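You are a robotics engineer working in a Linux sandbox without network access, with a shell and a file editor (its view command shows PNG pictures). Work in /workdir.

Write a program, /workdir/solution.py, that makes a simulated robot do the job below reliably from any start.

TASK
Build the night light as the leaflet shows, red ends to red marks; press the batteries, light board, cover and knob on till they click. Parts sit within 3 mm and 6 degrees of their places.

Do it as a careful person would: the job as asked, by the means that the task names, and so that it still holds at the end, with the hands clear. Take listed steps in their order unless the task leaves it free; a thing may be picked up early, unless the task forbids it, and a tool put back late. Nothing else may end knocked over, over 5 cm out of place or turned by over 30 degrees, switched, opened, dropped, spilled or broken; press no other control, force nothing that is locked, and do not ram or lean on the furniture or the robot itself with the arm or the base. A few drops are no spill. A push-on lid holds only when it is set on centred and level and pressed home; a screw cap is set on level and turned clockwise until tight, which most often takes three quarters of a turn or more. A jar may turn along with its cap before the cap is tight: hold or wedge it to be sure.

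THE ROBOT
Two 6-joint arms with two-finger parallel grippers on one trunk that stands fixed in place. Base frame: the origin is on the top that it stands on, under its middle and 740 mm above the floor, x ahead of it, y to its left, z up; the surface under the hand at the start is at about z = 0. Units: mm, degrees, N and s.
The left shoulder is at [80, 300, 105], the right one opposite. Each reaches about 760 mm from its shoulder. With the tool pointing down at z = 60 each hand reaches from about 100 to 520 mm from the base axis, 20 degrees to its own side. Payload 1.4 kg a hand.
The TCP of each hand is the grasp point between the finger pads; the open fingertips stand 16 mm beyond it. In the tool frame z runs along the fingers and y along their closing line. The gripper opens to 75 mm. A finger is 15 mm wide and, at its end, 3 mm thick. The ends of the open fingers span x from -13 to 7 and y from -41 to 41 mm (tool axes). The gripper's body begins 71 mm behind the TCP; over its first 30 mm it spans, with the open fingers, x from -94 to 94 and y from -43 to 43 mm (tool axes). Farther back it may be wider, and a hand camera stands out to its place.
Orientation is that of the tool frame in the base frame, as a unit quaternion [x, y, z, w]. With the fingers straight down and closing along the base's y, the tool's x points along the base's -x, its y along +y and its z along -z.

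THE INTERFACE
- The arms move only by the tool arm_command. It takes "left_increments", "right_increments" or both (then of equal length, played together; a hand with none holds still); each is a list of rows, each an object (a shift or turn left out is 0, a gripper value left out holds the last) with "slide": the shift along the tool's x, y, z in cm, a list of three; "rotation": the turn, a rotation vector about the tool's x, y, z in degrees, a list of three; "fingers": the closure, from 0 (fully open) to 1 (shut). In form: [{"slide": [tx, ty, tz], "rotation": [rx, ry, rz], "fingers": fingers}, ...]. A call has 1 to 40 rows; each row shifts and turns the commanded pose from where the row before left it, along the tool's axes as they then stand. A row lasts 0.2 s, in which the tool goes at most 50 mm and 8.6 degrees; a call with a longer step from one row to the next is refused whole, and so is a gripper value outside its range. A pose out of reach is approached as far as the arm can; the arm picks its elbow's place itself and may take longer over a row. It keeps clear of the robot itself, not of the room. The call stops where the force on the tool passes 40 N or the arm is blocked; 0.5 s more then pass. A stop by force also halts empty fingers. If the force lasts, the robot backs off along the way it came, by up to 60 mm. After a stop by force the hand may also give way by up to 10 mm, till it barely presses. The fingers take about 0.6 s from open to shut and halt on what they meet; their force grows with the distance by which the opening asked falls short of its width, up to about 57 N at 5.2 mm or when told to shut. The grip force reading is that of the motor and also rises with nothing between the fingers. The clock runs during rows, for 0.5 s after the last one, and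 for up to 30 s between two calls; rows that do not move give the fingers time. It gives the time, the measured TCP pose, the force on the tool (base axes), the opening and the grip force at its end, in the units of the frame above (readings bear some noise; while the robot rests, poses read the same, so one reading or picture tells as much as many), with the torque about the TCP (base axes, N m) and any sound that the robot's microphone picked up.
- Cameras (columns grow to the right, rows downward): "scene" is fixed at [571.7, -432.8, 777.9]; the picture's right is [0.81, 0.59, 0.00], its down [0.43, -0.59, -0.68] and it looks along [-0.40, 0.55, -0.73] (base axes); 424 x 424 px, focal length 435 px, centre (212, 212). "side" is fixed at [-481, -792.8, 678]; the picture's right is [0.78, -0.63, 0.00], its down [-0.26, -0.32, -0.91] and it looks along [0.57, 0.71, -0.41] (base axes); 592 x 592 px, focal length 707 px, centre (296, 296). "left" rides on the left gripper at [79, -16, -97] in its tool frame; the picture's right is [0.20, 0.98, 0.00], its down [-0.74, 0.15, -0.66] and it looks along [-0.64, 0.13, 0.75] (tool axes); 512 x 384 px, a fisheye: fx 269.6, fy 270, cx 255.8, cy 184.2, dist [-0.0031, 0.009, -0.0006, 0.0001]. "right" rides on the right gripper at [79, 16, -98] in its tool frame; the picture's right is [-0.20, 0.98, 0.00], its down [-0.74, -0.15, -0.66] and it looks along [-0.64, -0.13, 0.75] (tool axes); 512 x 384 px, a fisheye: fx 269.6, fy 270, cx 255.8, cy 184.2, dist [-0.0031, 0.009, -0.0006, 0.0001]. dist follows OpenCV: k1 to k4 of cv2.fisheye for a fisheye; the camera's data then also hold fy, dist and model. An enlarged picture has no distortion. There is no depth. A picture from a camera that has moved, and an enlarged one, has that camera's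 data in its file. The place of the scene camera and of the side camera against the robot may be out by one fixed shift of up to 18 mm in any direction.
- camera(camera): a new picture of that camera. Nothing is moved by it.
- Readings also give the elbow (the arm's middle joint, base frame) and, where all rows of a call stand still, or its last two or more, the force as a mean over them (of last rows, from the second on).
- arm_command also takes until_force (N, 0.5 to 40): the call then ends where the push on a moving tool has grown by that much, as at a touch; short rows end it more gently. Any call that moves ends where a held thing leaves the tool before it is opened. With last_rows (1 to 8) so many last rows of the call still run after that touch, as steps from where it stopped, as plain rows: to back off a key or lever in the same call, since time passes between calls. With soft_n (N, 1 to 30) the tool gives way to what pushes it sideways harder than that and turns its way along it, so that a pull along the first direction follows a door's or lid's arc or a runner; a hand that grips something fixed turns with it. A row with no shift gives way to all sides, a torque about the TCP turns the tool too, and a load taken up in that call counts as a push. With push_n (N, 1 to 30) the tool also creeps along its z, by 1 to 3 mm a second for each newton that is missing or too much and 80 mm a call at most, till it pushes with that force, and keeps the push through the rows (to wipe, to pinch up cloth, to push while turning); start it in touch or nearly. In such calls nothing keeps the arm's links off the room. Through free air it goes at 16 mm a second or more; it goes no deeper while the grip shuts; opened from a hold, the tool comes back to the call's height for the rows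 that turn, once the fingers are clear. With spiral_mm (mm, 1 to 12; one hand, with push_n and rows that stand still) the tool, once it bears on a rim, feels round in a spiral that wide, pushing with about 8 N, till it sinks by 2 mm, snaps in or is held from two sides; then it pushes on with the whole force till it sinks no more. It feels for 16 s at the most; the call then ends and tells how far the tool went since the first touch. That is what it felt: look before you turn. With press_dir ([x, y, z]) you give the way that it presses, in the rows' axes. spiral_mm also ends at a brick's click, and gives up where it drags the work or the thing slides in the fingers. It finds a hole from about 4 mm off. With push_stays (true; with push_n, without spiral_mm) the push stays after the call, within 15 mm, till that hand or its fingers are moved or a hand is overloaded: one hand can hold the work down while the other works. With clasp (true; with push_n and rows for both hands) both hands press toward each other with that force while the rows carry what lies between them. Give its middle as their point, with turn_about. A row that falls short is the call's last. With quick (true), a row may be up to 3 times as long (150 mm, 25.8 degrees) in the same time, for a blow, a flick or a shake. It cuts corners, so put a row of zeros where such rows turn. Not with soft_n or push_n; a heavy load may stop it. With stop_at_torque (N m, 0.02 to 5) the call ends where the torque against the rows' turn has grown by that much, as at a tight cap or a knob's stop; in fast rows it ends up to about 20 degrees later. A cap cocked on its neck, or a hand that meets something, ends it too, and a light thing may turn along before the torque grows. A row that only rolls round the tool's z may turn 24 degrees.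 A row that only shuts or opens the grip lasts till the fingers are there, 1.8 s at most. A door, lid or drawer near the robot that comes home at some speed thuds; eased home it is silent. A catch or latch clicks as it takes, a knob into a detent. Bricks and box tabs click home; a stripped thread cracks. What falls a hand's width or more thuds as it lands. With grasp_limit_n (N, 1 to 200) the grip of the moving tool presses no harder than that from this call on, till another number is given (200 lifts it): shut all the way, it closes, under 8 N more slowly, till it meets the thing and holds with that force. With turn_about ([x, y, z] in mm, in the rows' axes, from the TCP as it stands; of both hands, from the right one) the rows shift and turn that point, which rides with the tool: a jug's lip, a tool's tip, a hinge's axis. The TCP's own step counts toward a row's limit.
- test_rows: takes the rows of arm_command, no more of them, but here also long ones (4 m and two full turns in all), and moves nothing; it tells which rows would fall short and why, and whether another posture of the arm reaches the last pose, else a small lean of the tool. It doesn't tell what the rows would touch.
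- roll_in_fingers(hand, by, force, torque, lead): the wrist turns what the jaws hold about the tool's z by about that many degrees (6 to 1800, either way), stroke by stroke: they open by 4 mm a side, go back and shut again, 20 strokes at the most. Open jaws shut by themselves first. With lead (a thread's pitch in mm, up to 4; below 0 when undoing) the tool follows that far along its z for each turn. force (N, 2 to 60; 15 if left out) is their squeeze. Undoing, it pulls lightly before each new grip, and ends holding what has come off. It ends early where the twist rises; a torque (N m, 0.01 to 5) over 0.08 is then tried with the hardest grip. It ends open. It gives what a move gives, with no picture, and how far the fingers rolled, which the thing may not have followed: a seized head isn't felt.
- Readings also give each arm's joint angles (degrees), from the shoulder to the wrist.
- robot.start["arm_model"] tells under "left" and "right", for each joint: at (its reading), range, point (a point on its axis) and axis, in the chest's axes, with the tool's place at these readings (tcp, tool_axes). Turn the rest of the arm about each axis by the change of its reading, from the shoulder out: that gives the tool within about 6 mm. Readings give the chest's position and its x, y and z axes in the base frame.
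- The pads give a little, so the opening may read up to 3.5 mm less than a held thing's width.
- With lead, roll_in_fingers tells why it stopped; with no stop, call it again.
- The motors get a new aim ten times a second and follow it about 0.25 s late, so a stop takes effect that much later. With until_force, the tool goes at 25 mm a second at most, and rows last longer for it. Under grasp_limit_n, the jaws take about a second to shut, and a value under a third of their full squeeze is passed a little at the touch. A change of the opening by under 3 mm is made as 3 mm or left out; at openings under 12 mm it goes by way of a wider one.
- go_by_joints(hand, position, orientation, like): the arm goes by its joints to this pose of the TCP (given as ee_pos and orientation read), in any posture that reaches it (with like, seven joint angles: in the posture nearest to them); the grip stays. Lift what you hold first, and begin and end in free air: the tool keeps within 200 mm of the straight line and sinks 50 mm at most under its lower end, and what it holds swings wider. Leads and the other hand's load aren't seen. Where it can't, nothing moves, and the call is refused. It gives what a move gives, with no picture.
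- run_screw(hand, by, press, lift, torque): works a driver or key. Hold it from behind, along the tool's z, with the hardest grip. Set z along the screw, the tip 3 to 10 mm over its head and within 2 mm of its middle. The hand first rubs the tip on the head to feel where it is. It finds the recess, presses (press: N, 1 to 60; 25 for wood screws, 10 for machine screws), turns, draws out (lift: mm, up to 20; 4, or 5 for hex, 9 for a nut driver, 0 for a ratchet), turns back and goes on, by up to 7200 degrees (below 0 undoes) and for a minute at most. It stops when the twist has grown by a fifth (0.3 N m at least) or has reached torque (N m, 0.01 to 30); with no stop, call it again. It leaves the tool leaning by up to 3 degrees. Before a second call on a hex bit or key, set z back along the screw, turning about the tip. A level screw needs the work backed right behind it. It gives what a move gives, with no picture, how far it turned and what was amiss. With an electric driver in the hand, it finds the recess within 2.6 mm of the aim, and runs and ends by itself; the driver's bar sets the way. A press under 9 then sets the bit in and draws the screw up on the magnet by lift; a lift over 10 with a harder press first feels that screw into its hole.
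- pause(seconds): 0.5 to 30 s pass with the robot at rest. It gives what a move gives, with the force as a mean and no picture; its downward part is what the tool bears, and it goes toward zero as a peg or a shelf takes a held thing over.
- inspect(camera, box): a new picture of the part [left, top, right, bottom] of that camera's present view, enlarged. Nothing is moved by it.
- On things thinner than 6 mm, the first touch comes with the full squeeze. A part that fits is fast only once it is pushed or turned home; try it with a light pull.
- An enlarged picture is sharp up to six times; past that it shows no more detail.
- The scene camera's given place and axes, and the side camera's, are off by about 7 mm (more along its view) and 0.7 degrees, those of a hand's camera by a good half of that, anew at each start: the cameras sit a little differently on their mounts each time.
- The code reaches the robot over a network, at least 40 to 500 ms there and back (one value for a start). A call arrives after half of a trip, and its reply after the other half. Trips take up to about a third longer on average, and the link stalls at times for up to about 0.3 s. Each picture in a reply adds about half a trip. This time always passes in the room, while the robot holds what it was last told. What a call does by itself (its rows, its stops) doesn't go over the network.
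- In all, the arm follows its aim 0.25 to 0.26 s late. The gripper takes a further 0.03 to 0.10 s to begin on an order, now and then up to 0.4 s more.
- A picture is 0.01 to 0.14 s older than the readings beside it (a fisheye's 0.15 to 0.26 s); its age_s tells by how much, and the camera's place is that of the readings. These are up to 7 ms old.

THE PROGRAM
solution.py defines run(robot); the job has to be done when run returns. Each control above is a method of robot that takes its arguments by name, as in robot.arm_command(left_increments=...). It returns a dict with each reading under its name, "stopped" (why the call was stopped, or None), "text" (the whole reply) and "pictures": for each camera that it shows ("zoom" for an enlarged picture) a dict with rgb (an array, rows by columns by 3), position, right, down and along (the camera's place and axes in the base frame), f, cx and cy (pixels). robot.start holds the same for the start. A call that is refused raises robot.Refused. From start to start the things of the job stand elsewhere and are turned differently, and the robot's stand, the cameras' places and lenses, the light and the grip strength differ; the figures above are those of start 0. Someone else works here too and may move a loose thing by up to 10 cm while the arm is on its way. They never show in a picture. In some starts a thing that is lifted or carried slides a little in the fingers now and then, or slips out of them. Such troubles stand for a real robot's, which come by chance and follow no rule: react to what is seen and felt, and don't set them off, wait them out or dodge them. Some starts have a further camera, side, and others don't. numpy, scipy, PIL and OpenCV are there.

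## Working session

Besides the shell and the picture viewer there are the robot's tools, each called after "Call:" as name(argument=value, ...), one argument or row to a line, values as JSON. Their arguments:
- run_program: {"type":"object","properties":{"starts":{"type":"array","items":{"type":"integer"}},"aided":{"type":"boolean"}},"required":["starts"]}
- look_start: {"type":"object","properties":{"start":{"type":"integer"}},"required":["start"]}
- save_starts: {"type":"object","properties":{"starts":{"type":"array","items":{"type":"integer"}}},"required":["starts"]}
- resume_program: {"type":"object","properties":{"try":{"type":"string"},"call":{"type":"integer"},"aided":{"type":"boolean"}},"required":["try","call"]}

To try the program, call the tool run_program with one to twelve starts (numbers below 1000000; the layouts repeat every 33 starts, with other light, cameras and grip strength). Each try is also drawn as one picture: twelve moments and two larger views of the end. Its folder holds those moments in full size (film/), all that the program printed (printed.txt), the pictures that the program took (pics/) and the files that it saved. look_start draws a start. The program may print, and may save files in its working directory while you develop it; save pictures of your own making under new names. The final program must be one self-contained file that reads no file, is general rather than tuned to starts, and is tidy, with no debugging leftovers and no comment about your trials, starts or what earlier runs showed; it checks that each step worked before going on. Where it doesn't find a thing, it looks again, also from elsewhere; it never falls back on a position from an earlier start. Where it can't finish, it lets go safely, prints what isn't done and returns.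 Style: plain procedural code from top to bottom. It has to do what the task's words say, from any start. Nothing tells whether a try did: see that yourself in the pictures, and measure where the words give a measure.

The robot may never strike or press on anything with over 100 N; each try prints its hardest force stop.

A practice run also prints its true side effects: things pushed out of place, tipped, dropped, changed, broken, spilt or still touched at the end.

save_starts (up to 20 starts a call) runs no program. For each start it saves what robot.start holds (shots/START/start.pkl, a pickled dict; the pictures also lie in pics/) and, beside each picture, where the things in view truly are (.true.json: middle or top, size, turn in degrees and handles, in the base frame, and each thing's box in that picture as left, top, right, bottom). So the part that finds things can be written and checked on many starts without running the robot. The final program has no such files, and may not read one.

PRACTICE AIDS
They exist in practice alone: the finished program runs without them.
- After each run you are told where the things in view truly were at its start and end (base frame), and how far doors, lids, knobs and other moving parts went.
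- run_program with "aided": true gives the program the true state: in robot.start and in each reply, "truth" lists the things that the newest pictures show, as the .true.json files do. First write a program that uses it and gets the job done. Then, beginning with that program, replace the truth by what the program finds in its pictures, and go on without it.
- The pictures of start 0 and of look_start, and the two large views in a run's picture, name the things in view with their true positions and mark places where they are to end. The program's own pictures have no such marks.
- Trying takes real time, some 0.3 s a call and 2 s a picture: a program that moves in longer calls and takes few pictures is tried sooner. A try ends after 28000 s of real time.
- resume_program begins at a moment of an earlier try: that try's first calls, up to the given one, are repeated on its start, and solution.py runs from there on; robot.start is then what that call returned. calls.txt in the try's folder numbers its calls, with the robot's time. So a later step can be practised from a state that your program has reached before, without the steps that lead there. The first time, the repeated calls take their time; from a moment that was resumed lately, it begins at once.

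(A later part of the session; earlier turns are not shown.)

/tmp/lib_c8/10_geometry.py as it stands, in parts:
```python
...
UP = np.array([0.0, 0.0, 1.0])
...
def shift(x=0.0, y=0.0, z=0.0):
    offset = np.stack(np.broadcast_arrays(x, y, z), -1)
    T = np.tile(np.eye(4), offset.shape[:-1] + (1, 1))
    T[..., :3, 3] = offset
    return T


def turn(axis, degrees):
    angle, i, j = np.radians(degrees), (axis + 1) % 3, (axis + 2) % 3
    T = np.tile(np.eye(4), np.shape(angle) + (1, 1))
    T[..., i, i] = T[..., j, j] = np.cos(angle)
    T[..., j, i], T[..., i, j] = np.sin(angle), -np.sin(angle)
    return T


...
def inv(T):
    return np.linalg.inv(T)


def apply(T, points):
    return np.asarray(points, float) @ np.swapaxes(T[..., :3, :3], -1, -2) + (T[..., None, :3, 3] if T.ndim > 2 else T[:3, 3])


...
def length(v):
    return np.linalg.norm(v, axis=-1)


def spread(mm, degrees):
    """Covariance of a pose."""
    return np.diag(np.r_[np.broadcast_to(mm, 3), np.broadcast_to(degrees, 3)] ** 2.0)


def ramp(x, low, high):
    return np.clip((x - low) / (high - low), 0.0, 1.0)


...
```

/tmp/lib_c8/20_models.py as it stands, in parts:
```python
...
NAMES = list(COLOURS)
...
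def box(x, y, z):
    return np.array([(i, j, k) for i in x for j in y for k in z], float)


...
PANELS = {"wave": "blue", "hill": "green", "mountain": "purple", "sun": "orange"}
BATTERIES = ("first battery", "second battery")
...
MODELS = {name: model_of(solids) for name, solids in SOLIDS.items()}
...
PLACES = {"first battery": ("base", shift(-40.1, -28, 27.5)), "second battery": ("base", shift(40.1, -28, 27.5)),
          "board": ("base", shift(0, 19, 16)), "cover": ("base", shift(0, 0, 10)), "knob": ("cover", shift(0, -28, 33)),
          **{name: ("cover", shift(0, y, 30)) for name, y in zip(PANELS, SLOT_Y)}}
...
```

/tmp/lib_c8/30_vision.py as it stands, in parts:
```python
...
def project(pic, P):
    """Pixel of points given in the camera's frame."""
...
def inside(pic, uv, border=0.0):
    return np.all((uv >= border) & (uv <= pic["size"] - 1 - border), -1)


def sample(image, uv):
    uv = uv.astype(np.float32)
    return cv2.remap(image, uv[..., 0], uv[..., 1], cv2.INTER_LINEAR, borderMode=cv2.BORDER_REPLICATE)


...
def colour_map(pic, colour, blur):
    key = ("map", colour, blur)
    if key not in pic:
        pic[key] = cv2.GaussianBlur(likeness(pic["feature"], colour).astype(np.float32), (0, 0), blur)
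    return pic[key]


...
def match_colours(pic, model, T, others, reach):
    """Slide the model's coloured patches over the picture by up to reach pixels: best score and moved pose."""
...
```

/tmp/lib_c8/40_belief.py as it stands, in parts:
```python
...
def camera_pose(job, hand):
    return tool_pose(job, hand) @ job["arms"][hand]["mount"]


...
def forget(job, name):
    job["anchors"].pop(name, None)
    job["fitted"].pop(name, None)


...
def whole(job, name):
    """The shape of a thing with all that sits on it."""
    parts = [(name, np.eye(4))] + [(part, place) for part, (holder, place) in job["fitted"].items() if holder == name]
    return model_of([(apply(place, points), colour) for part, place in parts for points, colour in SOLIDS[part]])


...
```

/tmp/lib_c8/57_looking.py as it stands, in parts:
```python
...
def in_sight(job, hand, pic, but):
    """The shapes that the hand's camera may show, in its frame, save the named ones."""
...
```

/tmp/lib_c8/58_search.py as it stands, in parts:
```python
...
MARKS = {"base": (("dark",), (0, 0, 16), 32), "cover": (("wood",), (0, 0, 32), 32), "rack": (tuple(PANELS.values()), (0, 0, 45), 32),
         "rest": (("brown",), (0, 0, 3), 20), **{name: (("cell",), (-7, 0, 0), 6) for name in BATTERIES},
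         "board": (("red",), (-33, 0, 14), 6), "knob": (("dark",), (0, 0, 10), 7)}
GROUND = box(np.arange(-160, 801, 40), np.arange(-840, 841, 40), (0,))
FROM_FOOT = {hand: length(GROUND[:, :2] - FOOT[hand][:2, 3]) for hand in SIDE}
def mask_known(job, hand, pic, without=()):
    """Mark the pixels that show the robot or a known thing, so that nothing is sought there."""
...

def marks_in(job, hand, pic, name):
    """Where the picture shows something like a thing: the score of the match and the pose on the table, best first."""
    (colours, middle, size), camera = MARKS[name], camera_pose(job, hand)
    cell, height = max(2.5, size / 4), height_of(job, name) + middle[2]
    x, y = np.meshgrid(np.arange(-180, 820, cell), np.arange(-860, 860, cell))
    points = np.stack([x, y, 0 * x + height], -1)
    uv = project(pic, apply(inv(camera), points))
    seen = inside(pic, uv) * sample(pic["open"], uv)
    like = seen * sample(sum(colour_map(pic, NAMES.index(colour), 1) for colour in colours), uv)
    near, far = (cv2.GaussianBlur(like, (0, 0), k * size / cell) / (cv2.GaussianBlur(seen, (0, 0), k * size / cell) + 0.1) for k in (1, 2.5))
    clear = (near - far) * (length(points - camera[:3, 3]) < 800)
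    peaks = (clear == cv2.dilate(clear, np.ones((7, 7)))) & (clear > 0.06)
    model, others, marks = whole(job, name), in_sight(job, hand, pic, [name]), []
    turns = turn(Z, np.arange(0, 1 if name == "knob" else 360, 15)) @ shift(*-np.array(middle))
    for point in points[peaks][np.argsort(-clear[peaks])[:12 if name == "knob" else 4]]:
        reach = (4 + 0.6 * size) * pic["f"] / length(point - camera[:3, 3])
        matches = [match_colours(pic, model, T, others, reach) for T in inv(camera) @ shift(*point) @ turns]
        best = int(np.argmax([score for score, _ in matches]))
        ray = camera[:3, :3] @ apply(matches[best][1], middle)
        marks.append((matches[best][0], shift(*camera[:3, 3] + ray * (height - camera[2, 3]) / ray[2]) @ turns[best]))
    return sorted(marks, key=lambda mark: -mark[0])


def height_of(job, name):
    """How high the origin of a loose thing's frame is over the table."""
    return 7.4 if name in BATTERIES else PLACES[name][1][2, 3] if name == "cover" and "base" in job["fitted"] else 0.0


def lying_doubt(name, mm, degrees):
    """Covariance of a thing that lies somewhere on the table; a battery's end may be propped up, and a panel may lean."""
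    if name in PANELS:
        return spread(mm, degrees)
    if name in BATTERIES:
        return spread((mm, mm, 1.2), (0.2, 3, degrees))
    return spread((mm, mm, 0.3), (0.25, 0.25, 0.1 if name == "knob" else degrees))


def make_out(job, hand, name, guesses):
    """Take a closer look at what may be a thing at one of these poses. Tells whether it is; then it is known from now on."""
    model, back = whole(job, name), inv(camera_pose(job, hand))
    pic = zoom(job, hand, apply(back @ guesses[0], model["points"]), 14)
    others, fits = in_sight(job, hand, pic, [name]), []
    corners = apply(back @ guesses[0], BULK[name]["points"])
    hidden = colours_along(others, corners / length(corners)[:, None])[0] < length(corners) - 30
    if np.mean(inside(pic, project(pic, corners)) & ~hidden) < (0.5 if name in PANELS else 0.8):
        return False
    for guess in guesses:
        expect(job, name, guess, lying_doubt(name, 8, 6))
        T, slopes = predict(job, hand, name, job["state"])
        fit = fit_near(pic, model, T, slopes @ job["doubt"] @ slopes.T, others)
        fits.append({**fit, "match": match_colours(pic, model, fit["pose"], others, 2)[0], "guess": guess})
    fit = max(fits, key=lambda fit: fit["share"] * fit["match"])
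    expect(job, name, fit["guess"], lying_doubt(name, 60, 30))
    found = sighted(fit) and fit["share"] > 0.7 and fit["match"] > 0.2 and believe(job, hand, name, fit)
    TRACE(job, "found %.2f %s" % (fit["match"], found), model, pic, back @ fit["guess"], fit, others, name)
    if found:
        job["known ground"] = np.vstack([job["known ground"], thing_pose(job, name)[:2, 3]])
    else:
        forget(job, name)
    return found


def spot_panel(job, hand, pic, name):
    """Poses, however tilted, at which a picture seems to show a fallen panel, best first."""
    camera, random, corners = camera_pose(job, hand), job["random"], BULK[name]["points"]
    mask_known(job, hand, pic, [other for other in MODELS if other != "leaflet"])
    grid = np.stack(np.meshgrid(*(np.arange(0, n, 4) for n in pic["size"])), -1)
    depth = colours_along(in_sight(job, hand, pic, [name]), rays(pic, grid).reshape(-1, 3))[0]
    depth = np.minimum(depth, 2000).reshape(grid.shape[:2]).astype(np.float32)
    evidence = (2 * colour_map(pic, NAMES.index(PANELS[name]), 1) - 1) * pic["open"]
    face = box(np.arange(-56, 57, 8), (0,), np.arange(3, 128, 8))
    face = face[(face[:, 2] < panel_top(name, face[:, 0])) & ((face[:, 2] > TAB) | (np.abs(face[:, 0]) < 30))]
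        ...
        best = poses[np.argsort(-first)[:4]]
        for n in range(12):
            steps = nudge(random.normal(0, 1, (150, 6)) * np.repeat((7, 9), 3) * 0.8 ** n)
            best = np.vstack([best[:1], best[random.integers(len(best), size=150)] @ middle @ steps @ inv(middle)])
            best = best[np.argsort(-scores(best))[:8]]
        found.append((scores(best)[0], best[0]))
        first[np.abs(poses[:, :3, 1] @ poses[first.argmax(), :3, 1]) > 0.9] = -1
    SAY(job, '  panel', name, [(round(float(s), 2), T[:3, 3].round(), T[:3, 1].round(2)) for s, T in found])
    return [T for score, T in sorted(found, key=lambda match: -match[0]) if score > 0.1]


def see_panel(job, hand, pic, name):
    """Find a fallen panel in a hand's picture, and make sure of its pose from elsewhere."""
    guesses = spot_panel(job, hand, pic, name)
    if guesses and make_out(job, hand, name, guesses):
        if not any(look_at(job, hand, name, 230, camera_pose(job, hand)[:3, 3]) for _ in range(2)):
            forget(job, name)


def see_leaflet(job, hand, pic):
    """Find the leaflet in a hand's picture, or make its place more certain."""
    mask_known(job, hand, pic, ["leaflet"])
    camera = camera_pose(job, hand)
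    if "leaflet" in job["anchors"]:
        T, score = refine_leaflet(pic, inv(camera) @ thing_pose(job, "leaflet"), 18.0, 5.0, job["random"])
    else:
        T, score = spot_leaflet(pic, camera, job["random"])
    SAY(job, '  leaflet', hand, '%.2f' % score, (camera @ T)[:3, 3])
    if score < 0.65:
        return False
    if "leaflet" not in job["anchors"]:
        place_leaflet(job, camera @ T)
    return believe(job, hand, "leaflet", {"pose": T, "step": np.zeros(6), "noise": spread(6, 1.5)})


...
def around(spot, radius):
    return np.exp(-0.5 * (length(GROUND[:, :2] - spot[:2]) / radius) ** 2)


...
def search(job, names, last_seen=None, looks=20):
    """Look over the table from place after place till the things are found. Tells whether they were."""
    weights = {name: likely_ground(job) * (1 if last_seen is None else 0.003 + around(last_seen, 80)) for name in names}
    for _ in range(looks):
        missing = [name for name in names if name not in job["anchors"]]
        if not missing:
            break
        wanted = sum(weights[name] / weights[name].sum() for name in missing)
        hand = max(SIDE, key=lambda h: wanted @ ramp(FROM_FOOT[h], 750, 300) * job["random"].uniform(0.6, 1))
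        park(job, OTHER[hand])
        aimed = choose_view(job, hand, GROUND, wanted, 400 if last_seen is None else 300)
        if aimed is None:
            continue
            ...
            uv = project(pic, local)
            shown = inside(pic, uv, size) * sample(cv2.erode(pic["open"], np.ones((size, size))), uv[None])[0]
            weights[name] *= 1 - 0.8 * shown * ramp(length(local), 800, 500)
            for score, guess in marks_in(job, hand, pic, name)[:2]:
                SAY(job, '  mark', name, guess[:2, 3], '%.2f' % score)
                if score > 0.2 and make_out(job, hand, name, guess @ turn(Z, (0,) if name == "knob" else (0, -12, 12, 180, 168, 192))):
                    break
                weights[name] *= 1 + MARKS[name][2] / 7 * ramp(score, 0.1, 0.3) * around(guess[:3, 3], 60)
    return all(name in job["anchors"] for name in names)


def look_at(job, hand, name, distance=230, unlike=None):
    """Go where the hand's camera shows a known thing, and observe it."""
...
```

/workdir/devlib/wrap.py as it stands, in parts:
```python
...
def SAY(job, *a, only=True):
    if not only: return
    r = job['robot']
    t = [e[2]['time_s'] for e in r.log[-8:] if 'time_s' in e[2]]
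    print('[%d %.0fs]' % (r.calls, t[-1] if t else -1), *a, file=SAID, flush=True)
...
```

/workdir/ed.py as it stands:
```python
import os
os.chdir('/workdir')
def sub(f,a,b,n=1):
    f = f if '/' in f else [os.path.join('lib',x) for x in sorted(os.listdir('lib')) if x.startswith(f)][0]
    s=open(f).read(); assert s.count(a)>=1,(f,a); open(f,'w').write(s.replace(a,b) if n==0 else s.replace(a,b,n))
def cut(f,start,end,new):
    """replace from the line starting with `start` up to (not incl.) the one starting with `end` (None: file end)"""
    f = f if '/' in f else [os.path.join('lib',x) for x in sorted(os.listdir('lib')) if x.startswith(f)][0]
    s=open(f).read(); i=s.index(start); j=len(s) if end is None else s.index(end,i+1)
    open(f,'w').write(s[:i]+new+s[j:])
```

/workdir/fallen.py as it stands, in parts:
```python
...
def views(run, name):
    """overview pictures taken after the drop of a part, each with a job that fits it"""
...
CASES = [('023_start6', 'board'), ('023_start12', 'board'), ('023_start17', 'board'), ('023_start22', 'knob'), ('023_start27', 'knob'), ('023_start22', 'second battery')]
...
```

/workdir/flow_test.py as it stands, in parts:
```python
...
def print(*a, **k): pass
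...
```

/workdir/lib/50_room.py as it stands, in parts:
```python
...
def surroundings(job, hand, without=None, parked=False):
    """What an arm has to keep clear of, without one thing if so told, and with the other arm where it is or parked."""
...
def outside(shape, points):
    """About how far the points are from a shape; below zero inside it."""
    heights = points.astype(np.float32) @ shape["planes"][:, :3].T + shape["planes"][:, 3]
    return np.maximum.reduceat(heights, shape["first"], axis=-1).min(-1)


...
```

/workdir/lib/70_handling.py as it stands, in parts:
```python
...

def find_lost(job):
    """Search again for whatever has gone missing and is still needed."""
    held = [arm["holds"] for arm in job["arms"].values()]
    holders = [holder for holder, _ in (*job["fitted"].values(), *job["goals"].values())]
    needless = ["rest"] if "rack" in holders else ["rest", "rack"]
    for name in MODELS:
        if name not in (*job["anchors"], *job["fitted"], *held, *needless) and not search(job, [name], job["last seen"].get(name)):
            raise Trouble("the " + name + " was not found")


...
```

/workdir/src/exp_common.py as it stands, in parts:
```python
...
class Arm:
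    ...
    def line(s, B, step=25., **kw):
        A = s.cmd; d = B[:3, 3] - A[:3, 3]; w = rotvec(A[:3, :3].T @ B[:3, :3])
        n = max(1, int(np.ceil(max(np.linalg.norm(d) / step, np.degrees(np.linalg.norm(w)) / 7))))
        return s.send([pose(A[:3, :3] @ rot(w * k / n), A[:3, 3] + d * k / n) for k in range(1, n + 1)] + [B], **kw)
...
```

View /workdir/v/a.png

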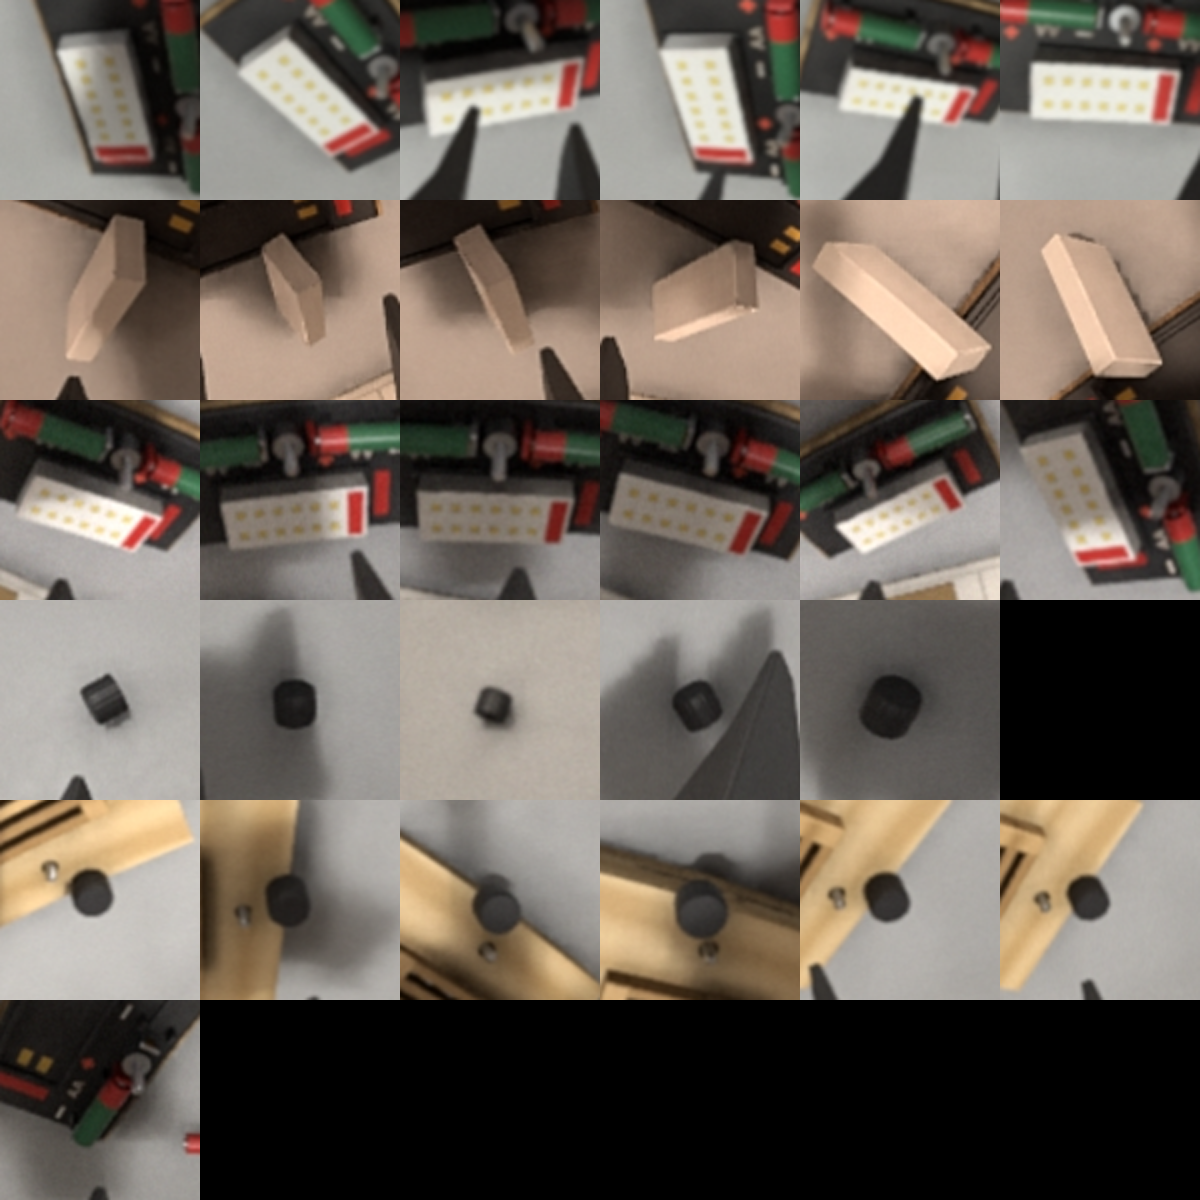

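```bash
cd /workdir; cat > t.py <<'E'
from ed import *
sub('58', '''GROUND = box(''', '''# How a part may lie after a fall.
TUMBLES = {**{name: turn(Y, (0, -25, 25)) for name in BATTERIES}, "board": np.vstack([turn(Y, (0, -25, 25)), turn(X, (-25, 25))]),
           "cover": turn(X, (0, -15, 15)), "knob": turn(X, (0, 90))}
GROUND = box(''')
cut('58', 'def marks_in(', 'def height_of(', '''def marks_in(job, hand, pic, name):
    """Where the picture shows something like a thing's mark, were the thing standing on the table; clearest first."""
    (colours, middle, size), camera = MARKS[name], camera_pose(job, hand)
    cell = max(2.5, size / 4)
    x, y = np.meshgrid(np.arange(-180, 820, cell), np.arange(-860, 860, cell))
    points = np.stack([x, y, 0 * x + height_of(job, name) + middle[2]], -1)
    uv = project(pic, apply(inv(camera), points))
    seen = inside(pic, uv) * sample(pic["open"], uv)
    like = seen * sample(sum(colour_map(pic, NAMES.index(colour), 1) for colour in colours), uv)
    near, far = (cv2.GaussianBlur(like, (0, 0), k * size / cell) / (cv2.GaussianBlur(seen, (0, 0), k * size / cell) + 0.1) for k in (1, 2.5))
    clear = (near - far) * (length(points - camera[:3, 3]) < 800)
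    peaks = (clear == cv2.dilate(clear, np.ones((7, 7)))) & (clear > 0.06)
    return points[peaks][np.argsort(-clear[peaks])]


def match_marks(job, hand, pic, name, points, turns):
    """Try a thing, turned in these ways, with its mark at each point: the best score and the poses in order, best point first."""
    (_, middle, size), camera = MARKS[name], camera_pose(job, hand)
    model, others, matched = whole(job, name), in_sight(job, hand, pic, [name]), []
    turns = turns @ shift(*-np.array(middle))
    for point in points:
        reach = (4 + 0.6 * size) * pic["f"] / length(point - camera[:3, 3])
        scores, poses = zip(*(match_colours(pic, model, T, others, reach) for T in inv(camera) @ shift(*point) @ turns))
        lines = apply(np.array(poses), [middle])[:, 0] @ camera[:3, :3].T
        places = camera[:3, 3] + lines * (point[2] - camera[2, 3]) / lines[:, 2:]
        matched.append((max(scores), (shift(*places.T) @ turns)[np.argsort(scores)[::-1]]))
    return sorted(matched, key=lambda match: -match[0])


''')
cut('58', 'def lying_doubt(', 'def make_out(', '''def lying_doubt(name, mm, degrees, fallen=False):
    """Covariance of a thing that has fallen anyhow, or else lies on the table; even there a battery's end may be propped up."""
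    if fallen:
        return spread(mm, (0.2 if name in BATTERIES else degrees, degrees, 0.1 if name == "knob" else degrees))
    if name in BATTERIES:
        return spread((mm, mm, 1.2), (0.2, 3, degrees))
    return spread((mm, mm, 0.3), (0.25, 0.25, 0.1 if name == "knob" else degrees))


''')
sub('58', 'def make_out(job, hand, name, guesses):', 'def make_out(job, hand, name, guesses, fallen=False):')
sub('58', 'lying_doubt(name, 8, 6))', 'lying_doubt(name, 8, 6, fallen))')
sub('58', 'lying_doubt(name, 60, 30))', 'lying_doubt(name, 60, 30, fallen))')
cut('58', 'def see_panel(', 'def see_leaflet(', '''def spot_part(job, hand, pic, name):
    """Poses, tilted or on top of something else, at which a picture seems to show a fallen part: a set for each likely spot."""
    mask_known(job, hand, pic, ["base", "cover", "rack", "rest"])
    points = marks_in(job, hand, pic, name)[:12]
    lines = np.linspace(camera_pose(job, hand)[:3, 3], points, 150, axis=1)
    borne = outside(surroundings(job, hand), lines - (height_of(job, name) + MARKS[name][1][2]) * UP) < 3
    perches = [line[np.r_[np.flatnonzero(on), -1][0]] for line, on in zip(lines, borne)]
    turns = turn(Z, np.arange(0, 360, 30 if name == "knob" else 20))[:, None] @ TUMBLES[name]
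    matched = match_marks(job, hand, pic, name, perches, turns.reshape(-1, 4, 4))
    return [poses[:24 if name == "knob" else 8] for score, poses in matched[:2] if score > 0.2]


def see_fallen(job, hand, pic, name):
    """Find a fallen part in a hand's picture, and make sure of its pose from elsewhere."""
    spots = (spot_panel if name in PANELS else spot_part)(job, hand, pic, name)
    if any(make_out(job, hand, name, guesses, True) for guesses in spots):
        if not any(look_at(job, hand, name, 230, camera_pose(job, hand)[:3, 3]) for _ in range(2)):
            forget(job, name)


def see_standing(job, hand, pic, name):
    """Find a thing on the table in a hand's picture. Gives by what factor each spot of the ground has become more likely."""
    mask_known(job, hand, pic, ["rest"])
    local, size = apply(inv(camera_pose(job, hand)), GROUND), 10 + MARKS[name][2]
    uv = project(pic, local)
    shown = inside(pic, uv, size) * sample(cv2.erode(pic["open"], np.ones((size, size))), uv[None])[0]
    factors = 1 - 0.8 * shown * ramp(length(local), 800, 500)
    count, yaws, near_by = (12, [0], [0]) if name == "knob" else (4, np.arange(0, 360, 15), (0, -12, 12, 180, 168, 192))
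    for score, poses in match_marks(job, hand, pic, name, marks_in(job, hand, pic, name)[:count], turn(Z, yaws))[:2]:
        SAY(job, '  mark', name, poses[0][:2, 3], '%.2f' % score)
        if score > 0.2 and make_out(job, hand, name, poses[0] @ turn(Z, near_by)):
            break
        factors *= 1 + MARKS[name][2] / 7 * ramp(score, 0.1, 0.3) * around(poses[0][:3, 3], 60)
    return factors


''')
sub('58', '''    return [T for score, T in sorted(found, key=lambda match: -match[0]) if score > 0.1]
''', '''    found = [T for score, T in sorted(found, key=lambda match: -match[0]) if score > 0.1]
    return [found] if found else []
''')
sub('58', '''"""Poses, however tilted, at which a picture seems to show a fallen panel, best first."""''', '''"""Poses, however tilted, at which a picture seems to show a fallen panel: one set, best first, or none."""''')
sub('58', '    for _ in range(looks):\n', '    for look in range(looks):\n')
cut('58', '''                see_leaflet(job, hand, pic)
                continue''', '''    return all(name in job["anchors"] for name in names)''', '''                see_leaflet(job, hand, pic)
            elif name in PANELS or (name in TUMBLES and last_seen is not None and look % 2):
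                see_fallen(job, hand, pic, name)
            else:
                weights[name] *= see_standing(job, hand, pic, name)
''')
E
python3 t.py; sed -n '/^def search/,/^def look_at/p' lib/58_search.py
```

```text
def search(job, names, last_seen=None, looks=20):
    """Look over the table from place after place till the things are found. Tells whether they were."""
    weights = {name: likely_ground(job) * (1 if last_seen is None else 0.003 + around(last_seen, 80)) for name in names}
    for look in range(looks):
        missing = [name for name in names if name not in job["anchors"]]
        if not missing:
            break
        wanted = sum(weights[name] / weights[name].sum() for name in missing)
        hand = max(SIDE, key=lambda h: wanted @ ramp(FROM_FOOT[h], 750, 300) * job["random"].uniform(0.6, 1))
        park(job, OTHER[hand])
        aimed = choose_view(job, hand, GROUND, wanted, 400 if last_seen is None else 300)
        if aimed is None:
            continue
        renew_left_over(job, hand)
        pic = overview(job, hand)
        for name in missing:
            weights[name] *= 1 - 0.4 * aimed
            if name == "leaflet":
                see_leaflet(job, hand, pic)
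            elif name in PANELS or (name in TUMBLES and last_seen is not None and look % 2):
                see_fallen(job, hand, pic, name)
            else:
                weights[name] *= see_standing(job, hand, pic, name)
    return all(name in job["anchors"] for name in names)


def look_at(job, hand, name, distance=230, unlike=None):
```

```bash
cd /workdir; cat > t.py <<'E'
from ed import *
sub('58', '    for look in range(looks):\n', '    for _ in range(looks):\n')
cut('58', '''            elif name in PANELS or (name in TUMBLES''', '''    return all(name in job["anchors"] for name in names)''', '''            elif name in MARKS:
                weights[name] *= see_standing(job, hand, pic, name)
            if name in PLACES and name in job["last seen"] and name not in job["anchors"]:
                see_fallen(job, hand, pic, name)
''')
sub('70', '''def find_lost(job):''', '''def find_lost(job):''')
E
python3 t.py; cat > t.py <<'E'
from fallen import *
for run, name in CASES:
    print(run, name)
    for n, (job, hand, pic, t) in enumerate(views(run, name)):
        P = apply(inv(camera_pose(job, hand)), t['centre'])
        if not (inside(pic, project(pic, P), 20) and length(P) < 450) or n > 9: continue
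        t0 = time.time(); spots = spot_part(job, hand, pic, name)
        mid = MODELS[name]['points'].mean(0)
        print('  ', n, 'far %.0f' % length(P), [((apply(g[0], mid) - t['centre']).round(), int(np.degrees(np.arccos(g[0][2, 2]))), int(np.degrees(np.arctan2(g[0][1, 0], g[0][0, 0])) - t['yaw'])) for g in spots], '%.1fs' % (time.time() - t0))
E
python3 t.py | sed 's/array//g'; cat devlib/exp7.py | head -30
```

```text
023_start6 board
   0 far 306 [(([ 54., -27.,   7.]), 25, -239), (([-37.,  84.,   4.]), 25, -119)] 8.3s
   1 far 310 [(([19., 22.,  8.]), 25, -279), (([3., 7., 8.]), 25, 1)] 8.2s
   2 far 282 [(([-19.,  81.,  20.]), 25, -159), (([ 9., 30., 19.]), 25, -299)] 9.8s
   3 far 302 [(([67., 16.,  7.]), 25, -159), (([-37.,  84.,   4.]), 25, -119)] 8.8s
   4 far 346 [(([16., 20., 22.]), 25, 1), (([-82.,  45.,  18.]), 25, -319)] 4.5s
   5 far 310 [(([0., 9., 8.]), 0, 1), (([-4., 37., 22.]), 25, -319)] 7.9s
   6 far 338 [(([22.,  5.,  4.]), 25, 1), (([-1.,  8.,  7.]), 25, 1)] 10.6s
   7 far 257 [(([-0.,  7.,  7.]), 25, 1), (([24.,  0.,  3.]), 25, 1)] 11.5s
   8 far 288 [(([24., 12.,  4.]), 25, -19), (([1., 8., 8.]), 0, 1)] 8.8s
   9 far 276 [(([1., 9., 7.]), 25, 1), (([24.,  6.,  3.]), 25, 1)] 10.2s
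023_start12 board
   0 far 276 [(([-63.,   1.,   5.]), 25, -75), (([-98.,  41.,  19.]), 25, 85)] 5.6s
   1 far 326 [(([-64.,   3.,   2.]), 25, -75), (([-96., -26.,  13.]), 25, -54)] 5.2s
   2 far 298 [(([-76.,  75.,   3.]), 25, 105), (([-114.,  -94.,   21.]), 25, -95)] 7.2s
   3 far 312 [(([-75.,  55., -10.]), 25, 105), (([-78., -90.,  17.]), 25, -14)] 4.7s
   5 far 248 [(([-60.,   4.,   1.]), 25, -95)] 6.4s
   6 far 284 [(([-51.,  -2.,   5.]), 25, -75), (([ -83., -105.,    3.]), 25, -75)] 7.4s
   7 far 259 [(([-63.,  72.,   1.]), 25, 105)] 6.6s
   8 far 309 [(([-85., -27.,  33.]), 25, -14), (([-92.,  55.,   5.]), 25, 124)] 9.8s
   9 far 355 [(([-140.,  -67.,    4.]), 25, 165), (([-118.,   21.,   40.]), 25, 124)] 7.6s
023_start17 board
   0 far 321 [(([26., 33.,  9.]), 25, 77), (([-22., -38.,  13.]), 25, 157)] 4.7s
   1 far 306 [(([-24.,  73.,  -4.]), 25, 177), (([-43., -34.,  24.]), 25, 177)] 11.8s
   2 far 288 [(([-16.,  10.,  24.]), 25, -3), (([-19., -17.,   8.]), 0, 36)] 6.4s
   3 far 296 [(([-22., -15.,  22.]), 25, 57), (([-30., -38.,  25.]), 25, 157)] 4.5s
   4 far 358 [(([ 4., -4., 10.]), 25, -3), (([-26.,  78.,  -7.]), 25, 177)] 7.0s
   5 far 289 [(([-3., 61., -5.]), 25, 177), (([-61., -67.,  21.]), 25, 237)] 6.6s
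   6 far 359 [(([-6.,  6., 25.]), 25, 17), (([-19., -11.,   7.]), 25, 57)] 5.1s
   7 far 352 [(([-16.,  11.,  22.]), 25, -3), (([ 0., -1., 26.]), 25, -3)] 7.0s
   8 far 346 [(([-32.,  69.,  -5.]), 25, 177), (([11., -4., 10.]), 25, -3)] 7.0s
   9 far 287 [(([-12.,  12.,  23.]), 25, -3), (([ -43., -100.,   22.]), 25, -23)] 11.1s
023_start22 knob
   0 far 279 [(([ 1., -1., -1.]), 90, -186), (([  64., -140.,   -1.]), 90, -216)] 1.7s
   1 far 273 [(([ 6.,  1., -1.]), 90, -6), (([-272.,  356.,   -1.]), 90, 24)] 6.1s
   2 far 351 [(([ 6.,  1., -0.]), 0, -156), (([  96., -264.,   -1.]), 90, -66)] 3.3s
   3 far 275 [(([ 5.,  1., -1.]), 90, -6), (([100., -43.,  -1.]), 90, -126)] 2.2s
   4 far 221 [(([ 8.,  0., -1.]), 90, -126), (([-112.,   86.,   -1.]), 90, -96)] 2.6s
023_start27 knob
   0 far 296 [(([-3., -9.,  4.]), 90, -118), (([-222.,   44.,  -41.]), 90, -28)] 3.5s
   1 far 271 [(([-5., -4.,  3.]), 90, -118)] 3.5s
   2 far 266 [(([ 1., -4.,  4.]), 0, -58), (([   6., -201.,  -41.]), 90, -118)] 3.8s
   3 far 229 [(([ 1., -3.,  5.]), 0, -58), (([ 119., -223.,  -41.]), 90, -58)] 6.0s
   4 far 285 [(([-3., -6.,  3.]), 90, -177), (([  12., -211.,  -41.]), 90, -28)] 5.0s
   5 far 309 [(([ -2., -10.,   4.]), 90, 1), (([  11., -211.,  -41.]), 90, -28)] 4.1s
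   6 far 297 [(([-2., -8.,  3.]), 90, -118), (([-221.,   53.,  -41.]), 90, -28)] 3.8s
   7 far 286 [(([  1., -12.,   4.]), 90, -88), (([-220.,   62.,  -41.]), 90, 1)] 2.9s
   8 far 297 [(([  2., -10.,   4.]), 90, 31), (([  11., -213.,  -41.]), 90, -28)] 5.6s
   9 far 324 [(([  1., -11.,   4.]), 90, 31), (([-400.,  297.,  -41.]), 90, 1)] 4.0s
023_start22 second battery
   0 far 313 [(([ 31.,  95., -25.]), 25, -209)] 1.1s


# ---------------------------------------------------------------- slot trials (practice only), resumed from a pick
def resumed(robot, run, call):
    import pickle
    L = pickle.load(open('/workdir/runs/%s/log.pkl' % run, 'rb'))
    key = [k for k in L['jobs'] if k[0] == call][0]
    job = {'goals': dict(PLACES), **pickle.loads(L['jobs'][key]), 'robot': robot}
    return job, key[1].split(' ', 1)[1]
def run(robot):
    job, name = resumed(robot, *CASE)
    take(job, name)
    hand = next(h for h, a in job['arms'].items() if a['holds']); arm = job['arms'][hand]
    holder, place = PLACES[name]
    score, like = rate_held(job, hand, thing_pose(job, holder) @ place, 'fit')
    tool_at = lambda offset: thing_pose(job, holder) @ place @ offset @ like @ inv(arm['grip'])
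    approach(job, hand, holder, lambda: tool_at(shift(z=20)))
    rnd = np.random.default_rng(1); start = thing_pose(job, holder); res = []
    for n in range(TRIALS):
        observe_held(job, hand); good = arm['grip']
        steps, forces = ways_in(name)[n % 2]
        if joint_room(joints_for(job, hand, tool_at(steps))).min() < 0: steps, forces = ways_in(name)[1 - n % 2]
        err = rnd.uniform(-1, 1, 6) * (3, 1.2, 2, 0, 1.5, 0)
        arm['grip'] = good @ nudge(err)
        glide(job, hand, tool_at(steps[0]), 5)
        arm['grip'] = good; observe(job, hand, holder); arm['grip'] = good @ nudge(err)
        settle(job, hand, tool_at(steps[0]), 0.6, arm['grip'][:3, 3])
        SAY(job, 'try', name, n % 2, err)
        ok = slot_in(job, hand, thing_pose(job, holder) @ place, steps @ like, forces)
        arm['grip'] = good
```

```bash
cd /workdir && wc -l lib/*.py && cat build.sh
```

```text
   139 lib/10_geometry.py
   175 lib/20_models.py
   259 lib/30_vision.py
    75 lib/35_leaflet.py
   139 lib/40_belief.py
   163 lib/50_room.py
   133 lib/55_motion.py
   172 lib/57_looking.py
   281 lib/58_search.py
   167 lib/60_grips.py
   375 lib/70_handling.py
    56 lib/90_run.py
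  2134 total
#!/bin/bash
# build.sh dev [extra.py]  |  build.sh final
cd /workdir
if [ "$1" = final ]; then cat lib/*.py | grep -v -E '^\s*(TRACE|SAY|KEEP)\(' | cat -s > /tmp/s.py; python3 - <<'PY'
import re
s=''.join(open(f).read() for f in sorted(__import__('glob').glob('/workdir/lib/*.py')))
s=re.sub(r'^[ ]*(TRACE|SAY|KEEP)\(.*\n','',s,flags=re.M)
open('/workdir/solution.py','w').write(s.rstrip()+'\n')
PY
else cat lib/*.py $2 devlib/wrap.py > solution.py; fi
python3 -m py_compile solution.py && wc -l solution.py
```

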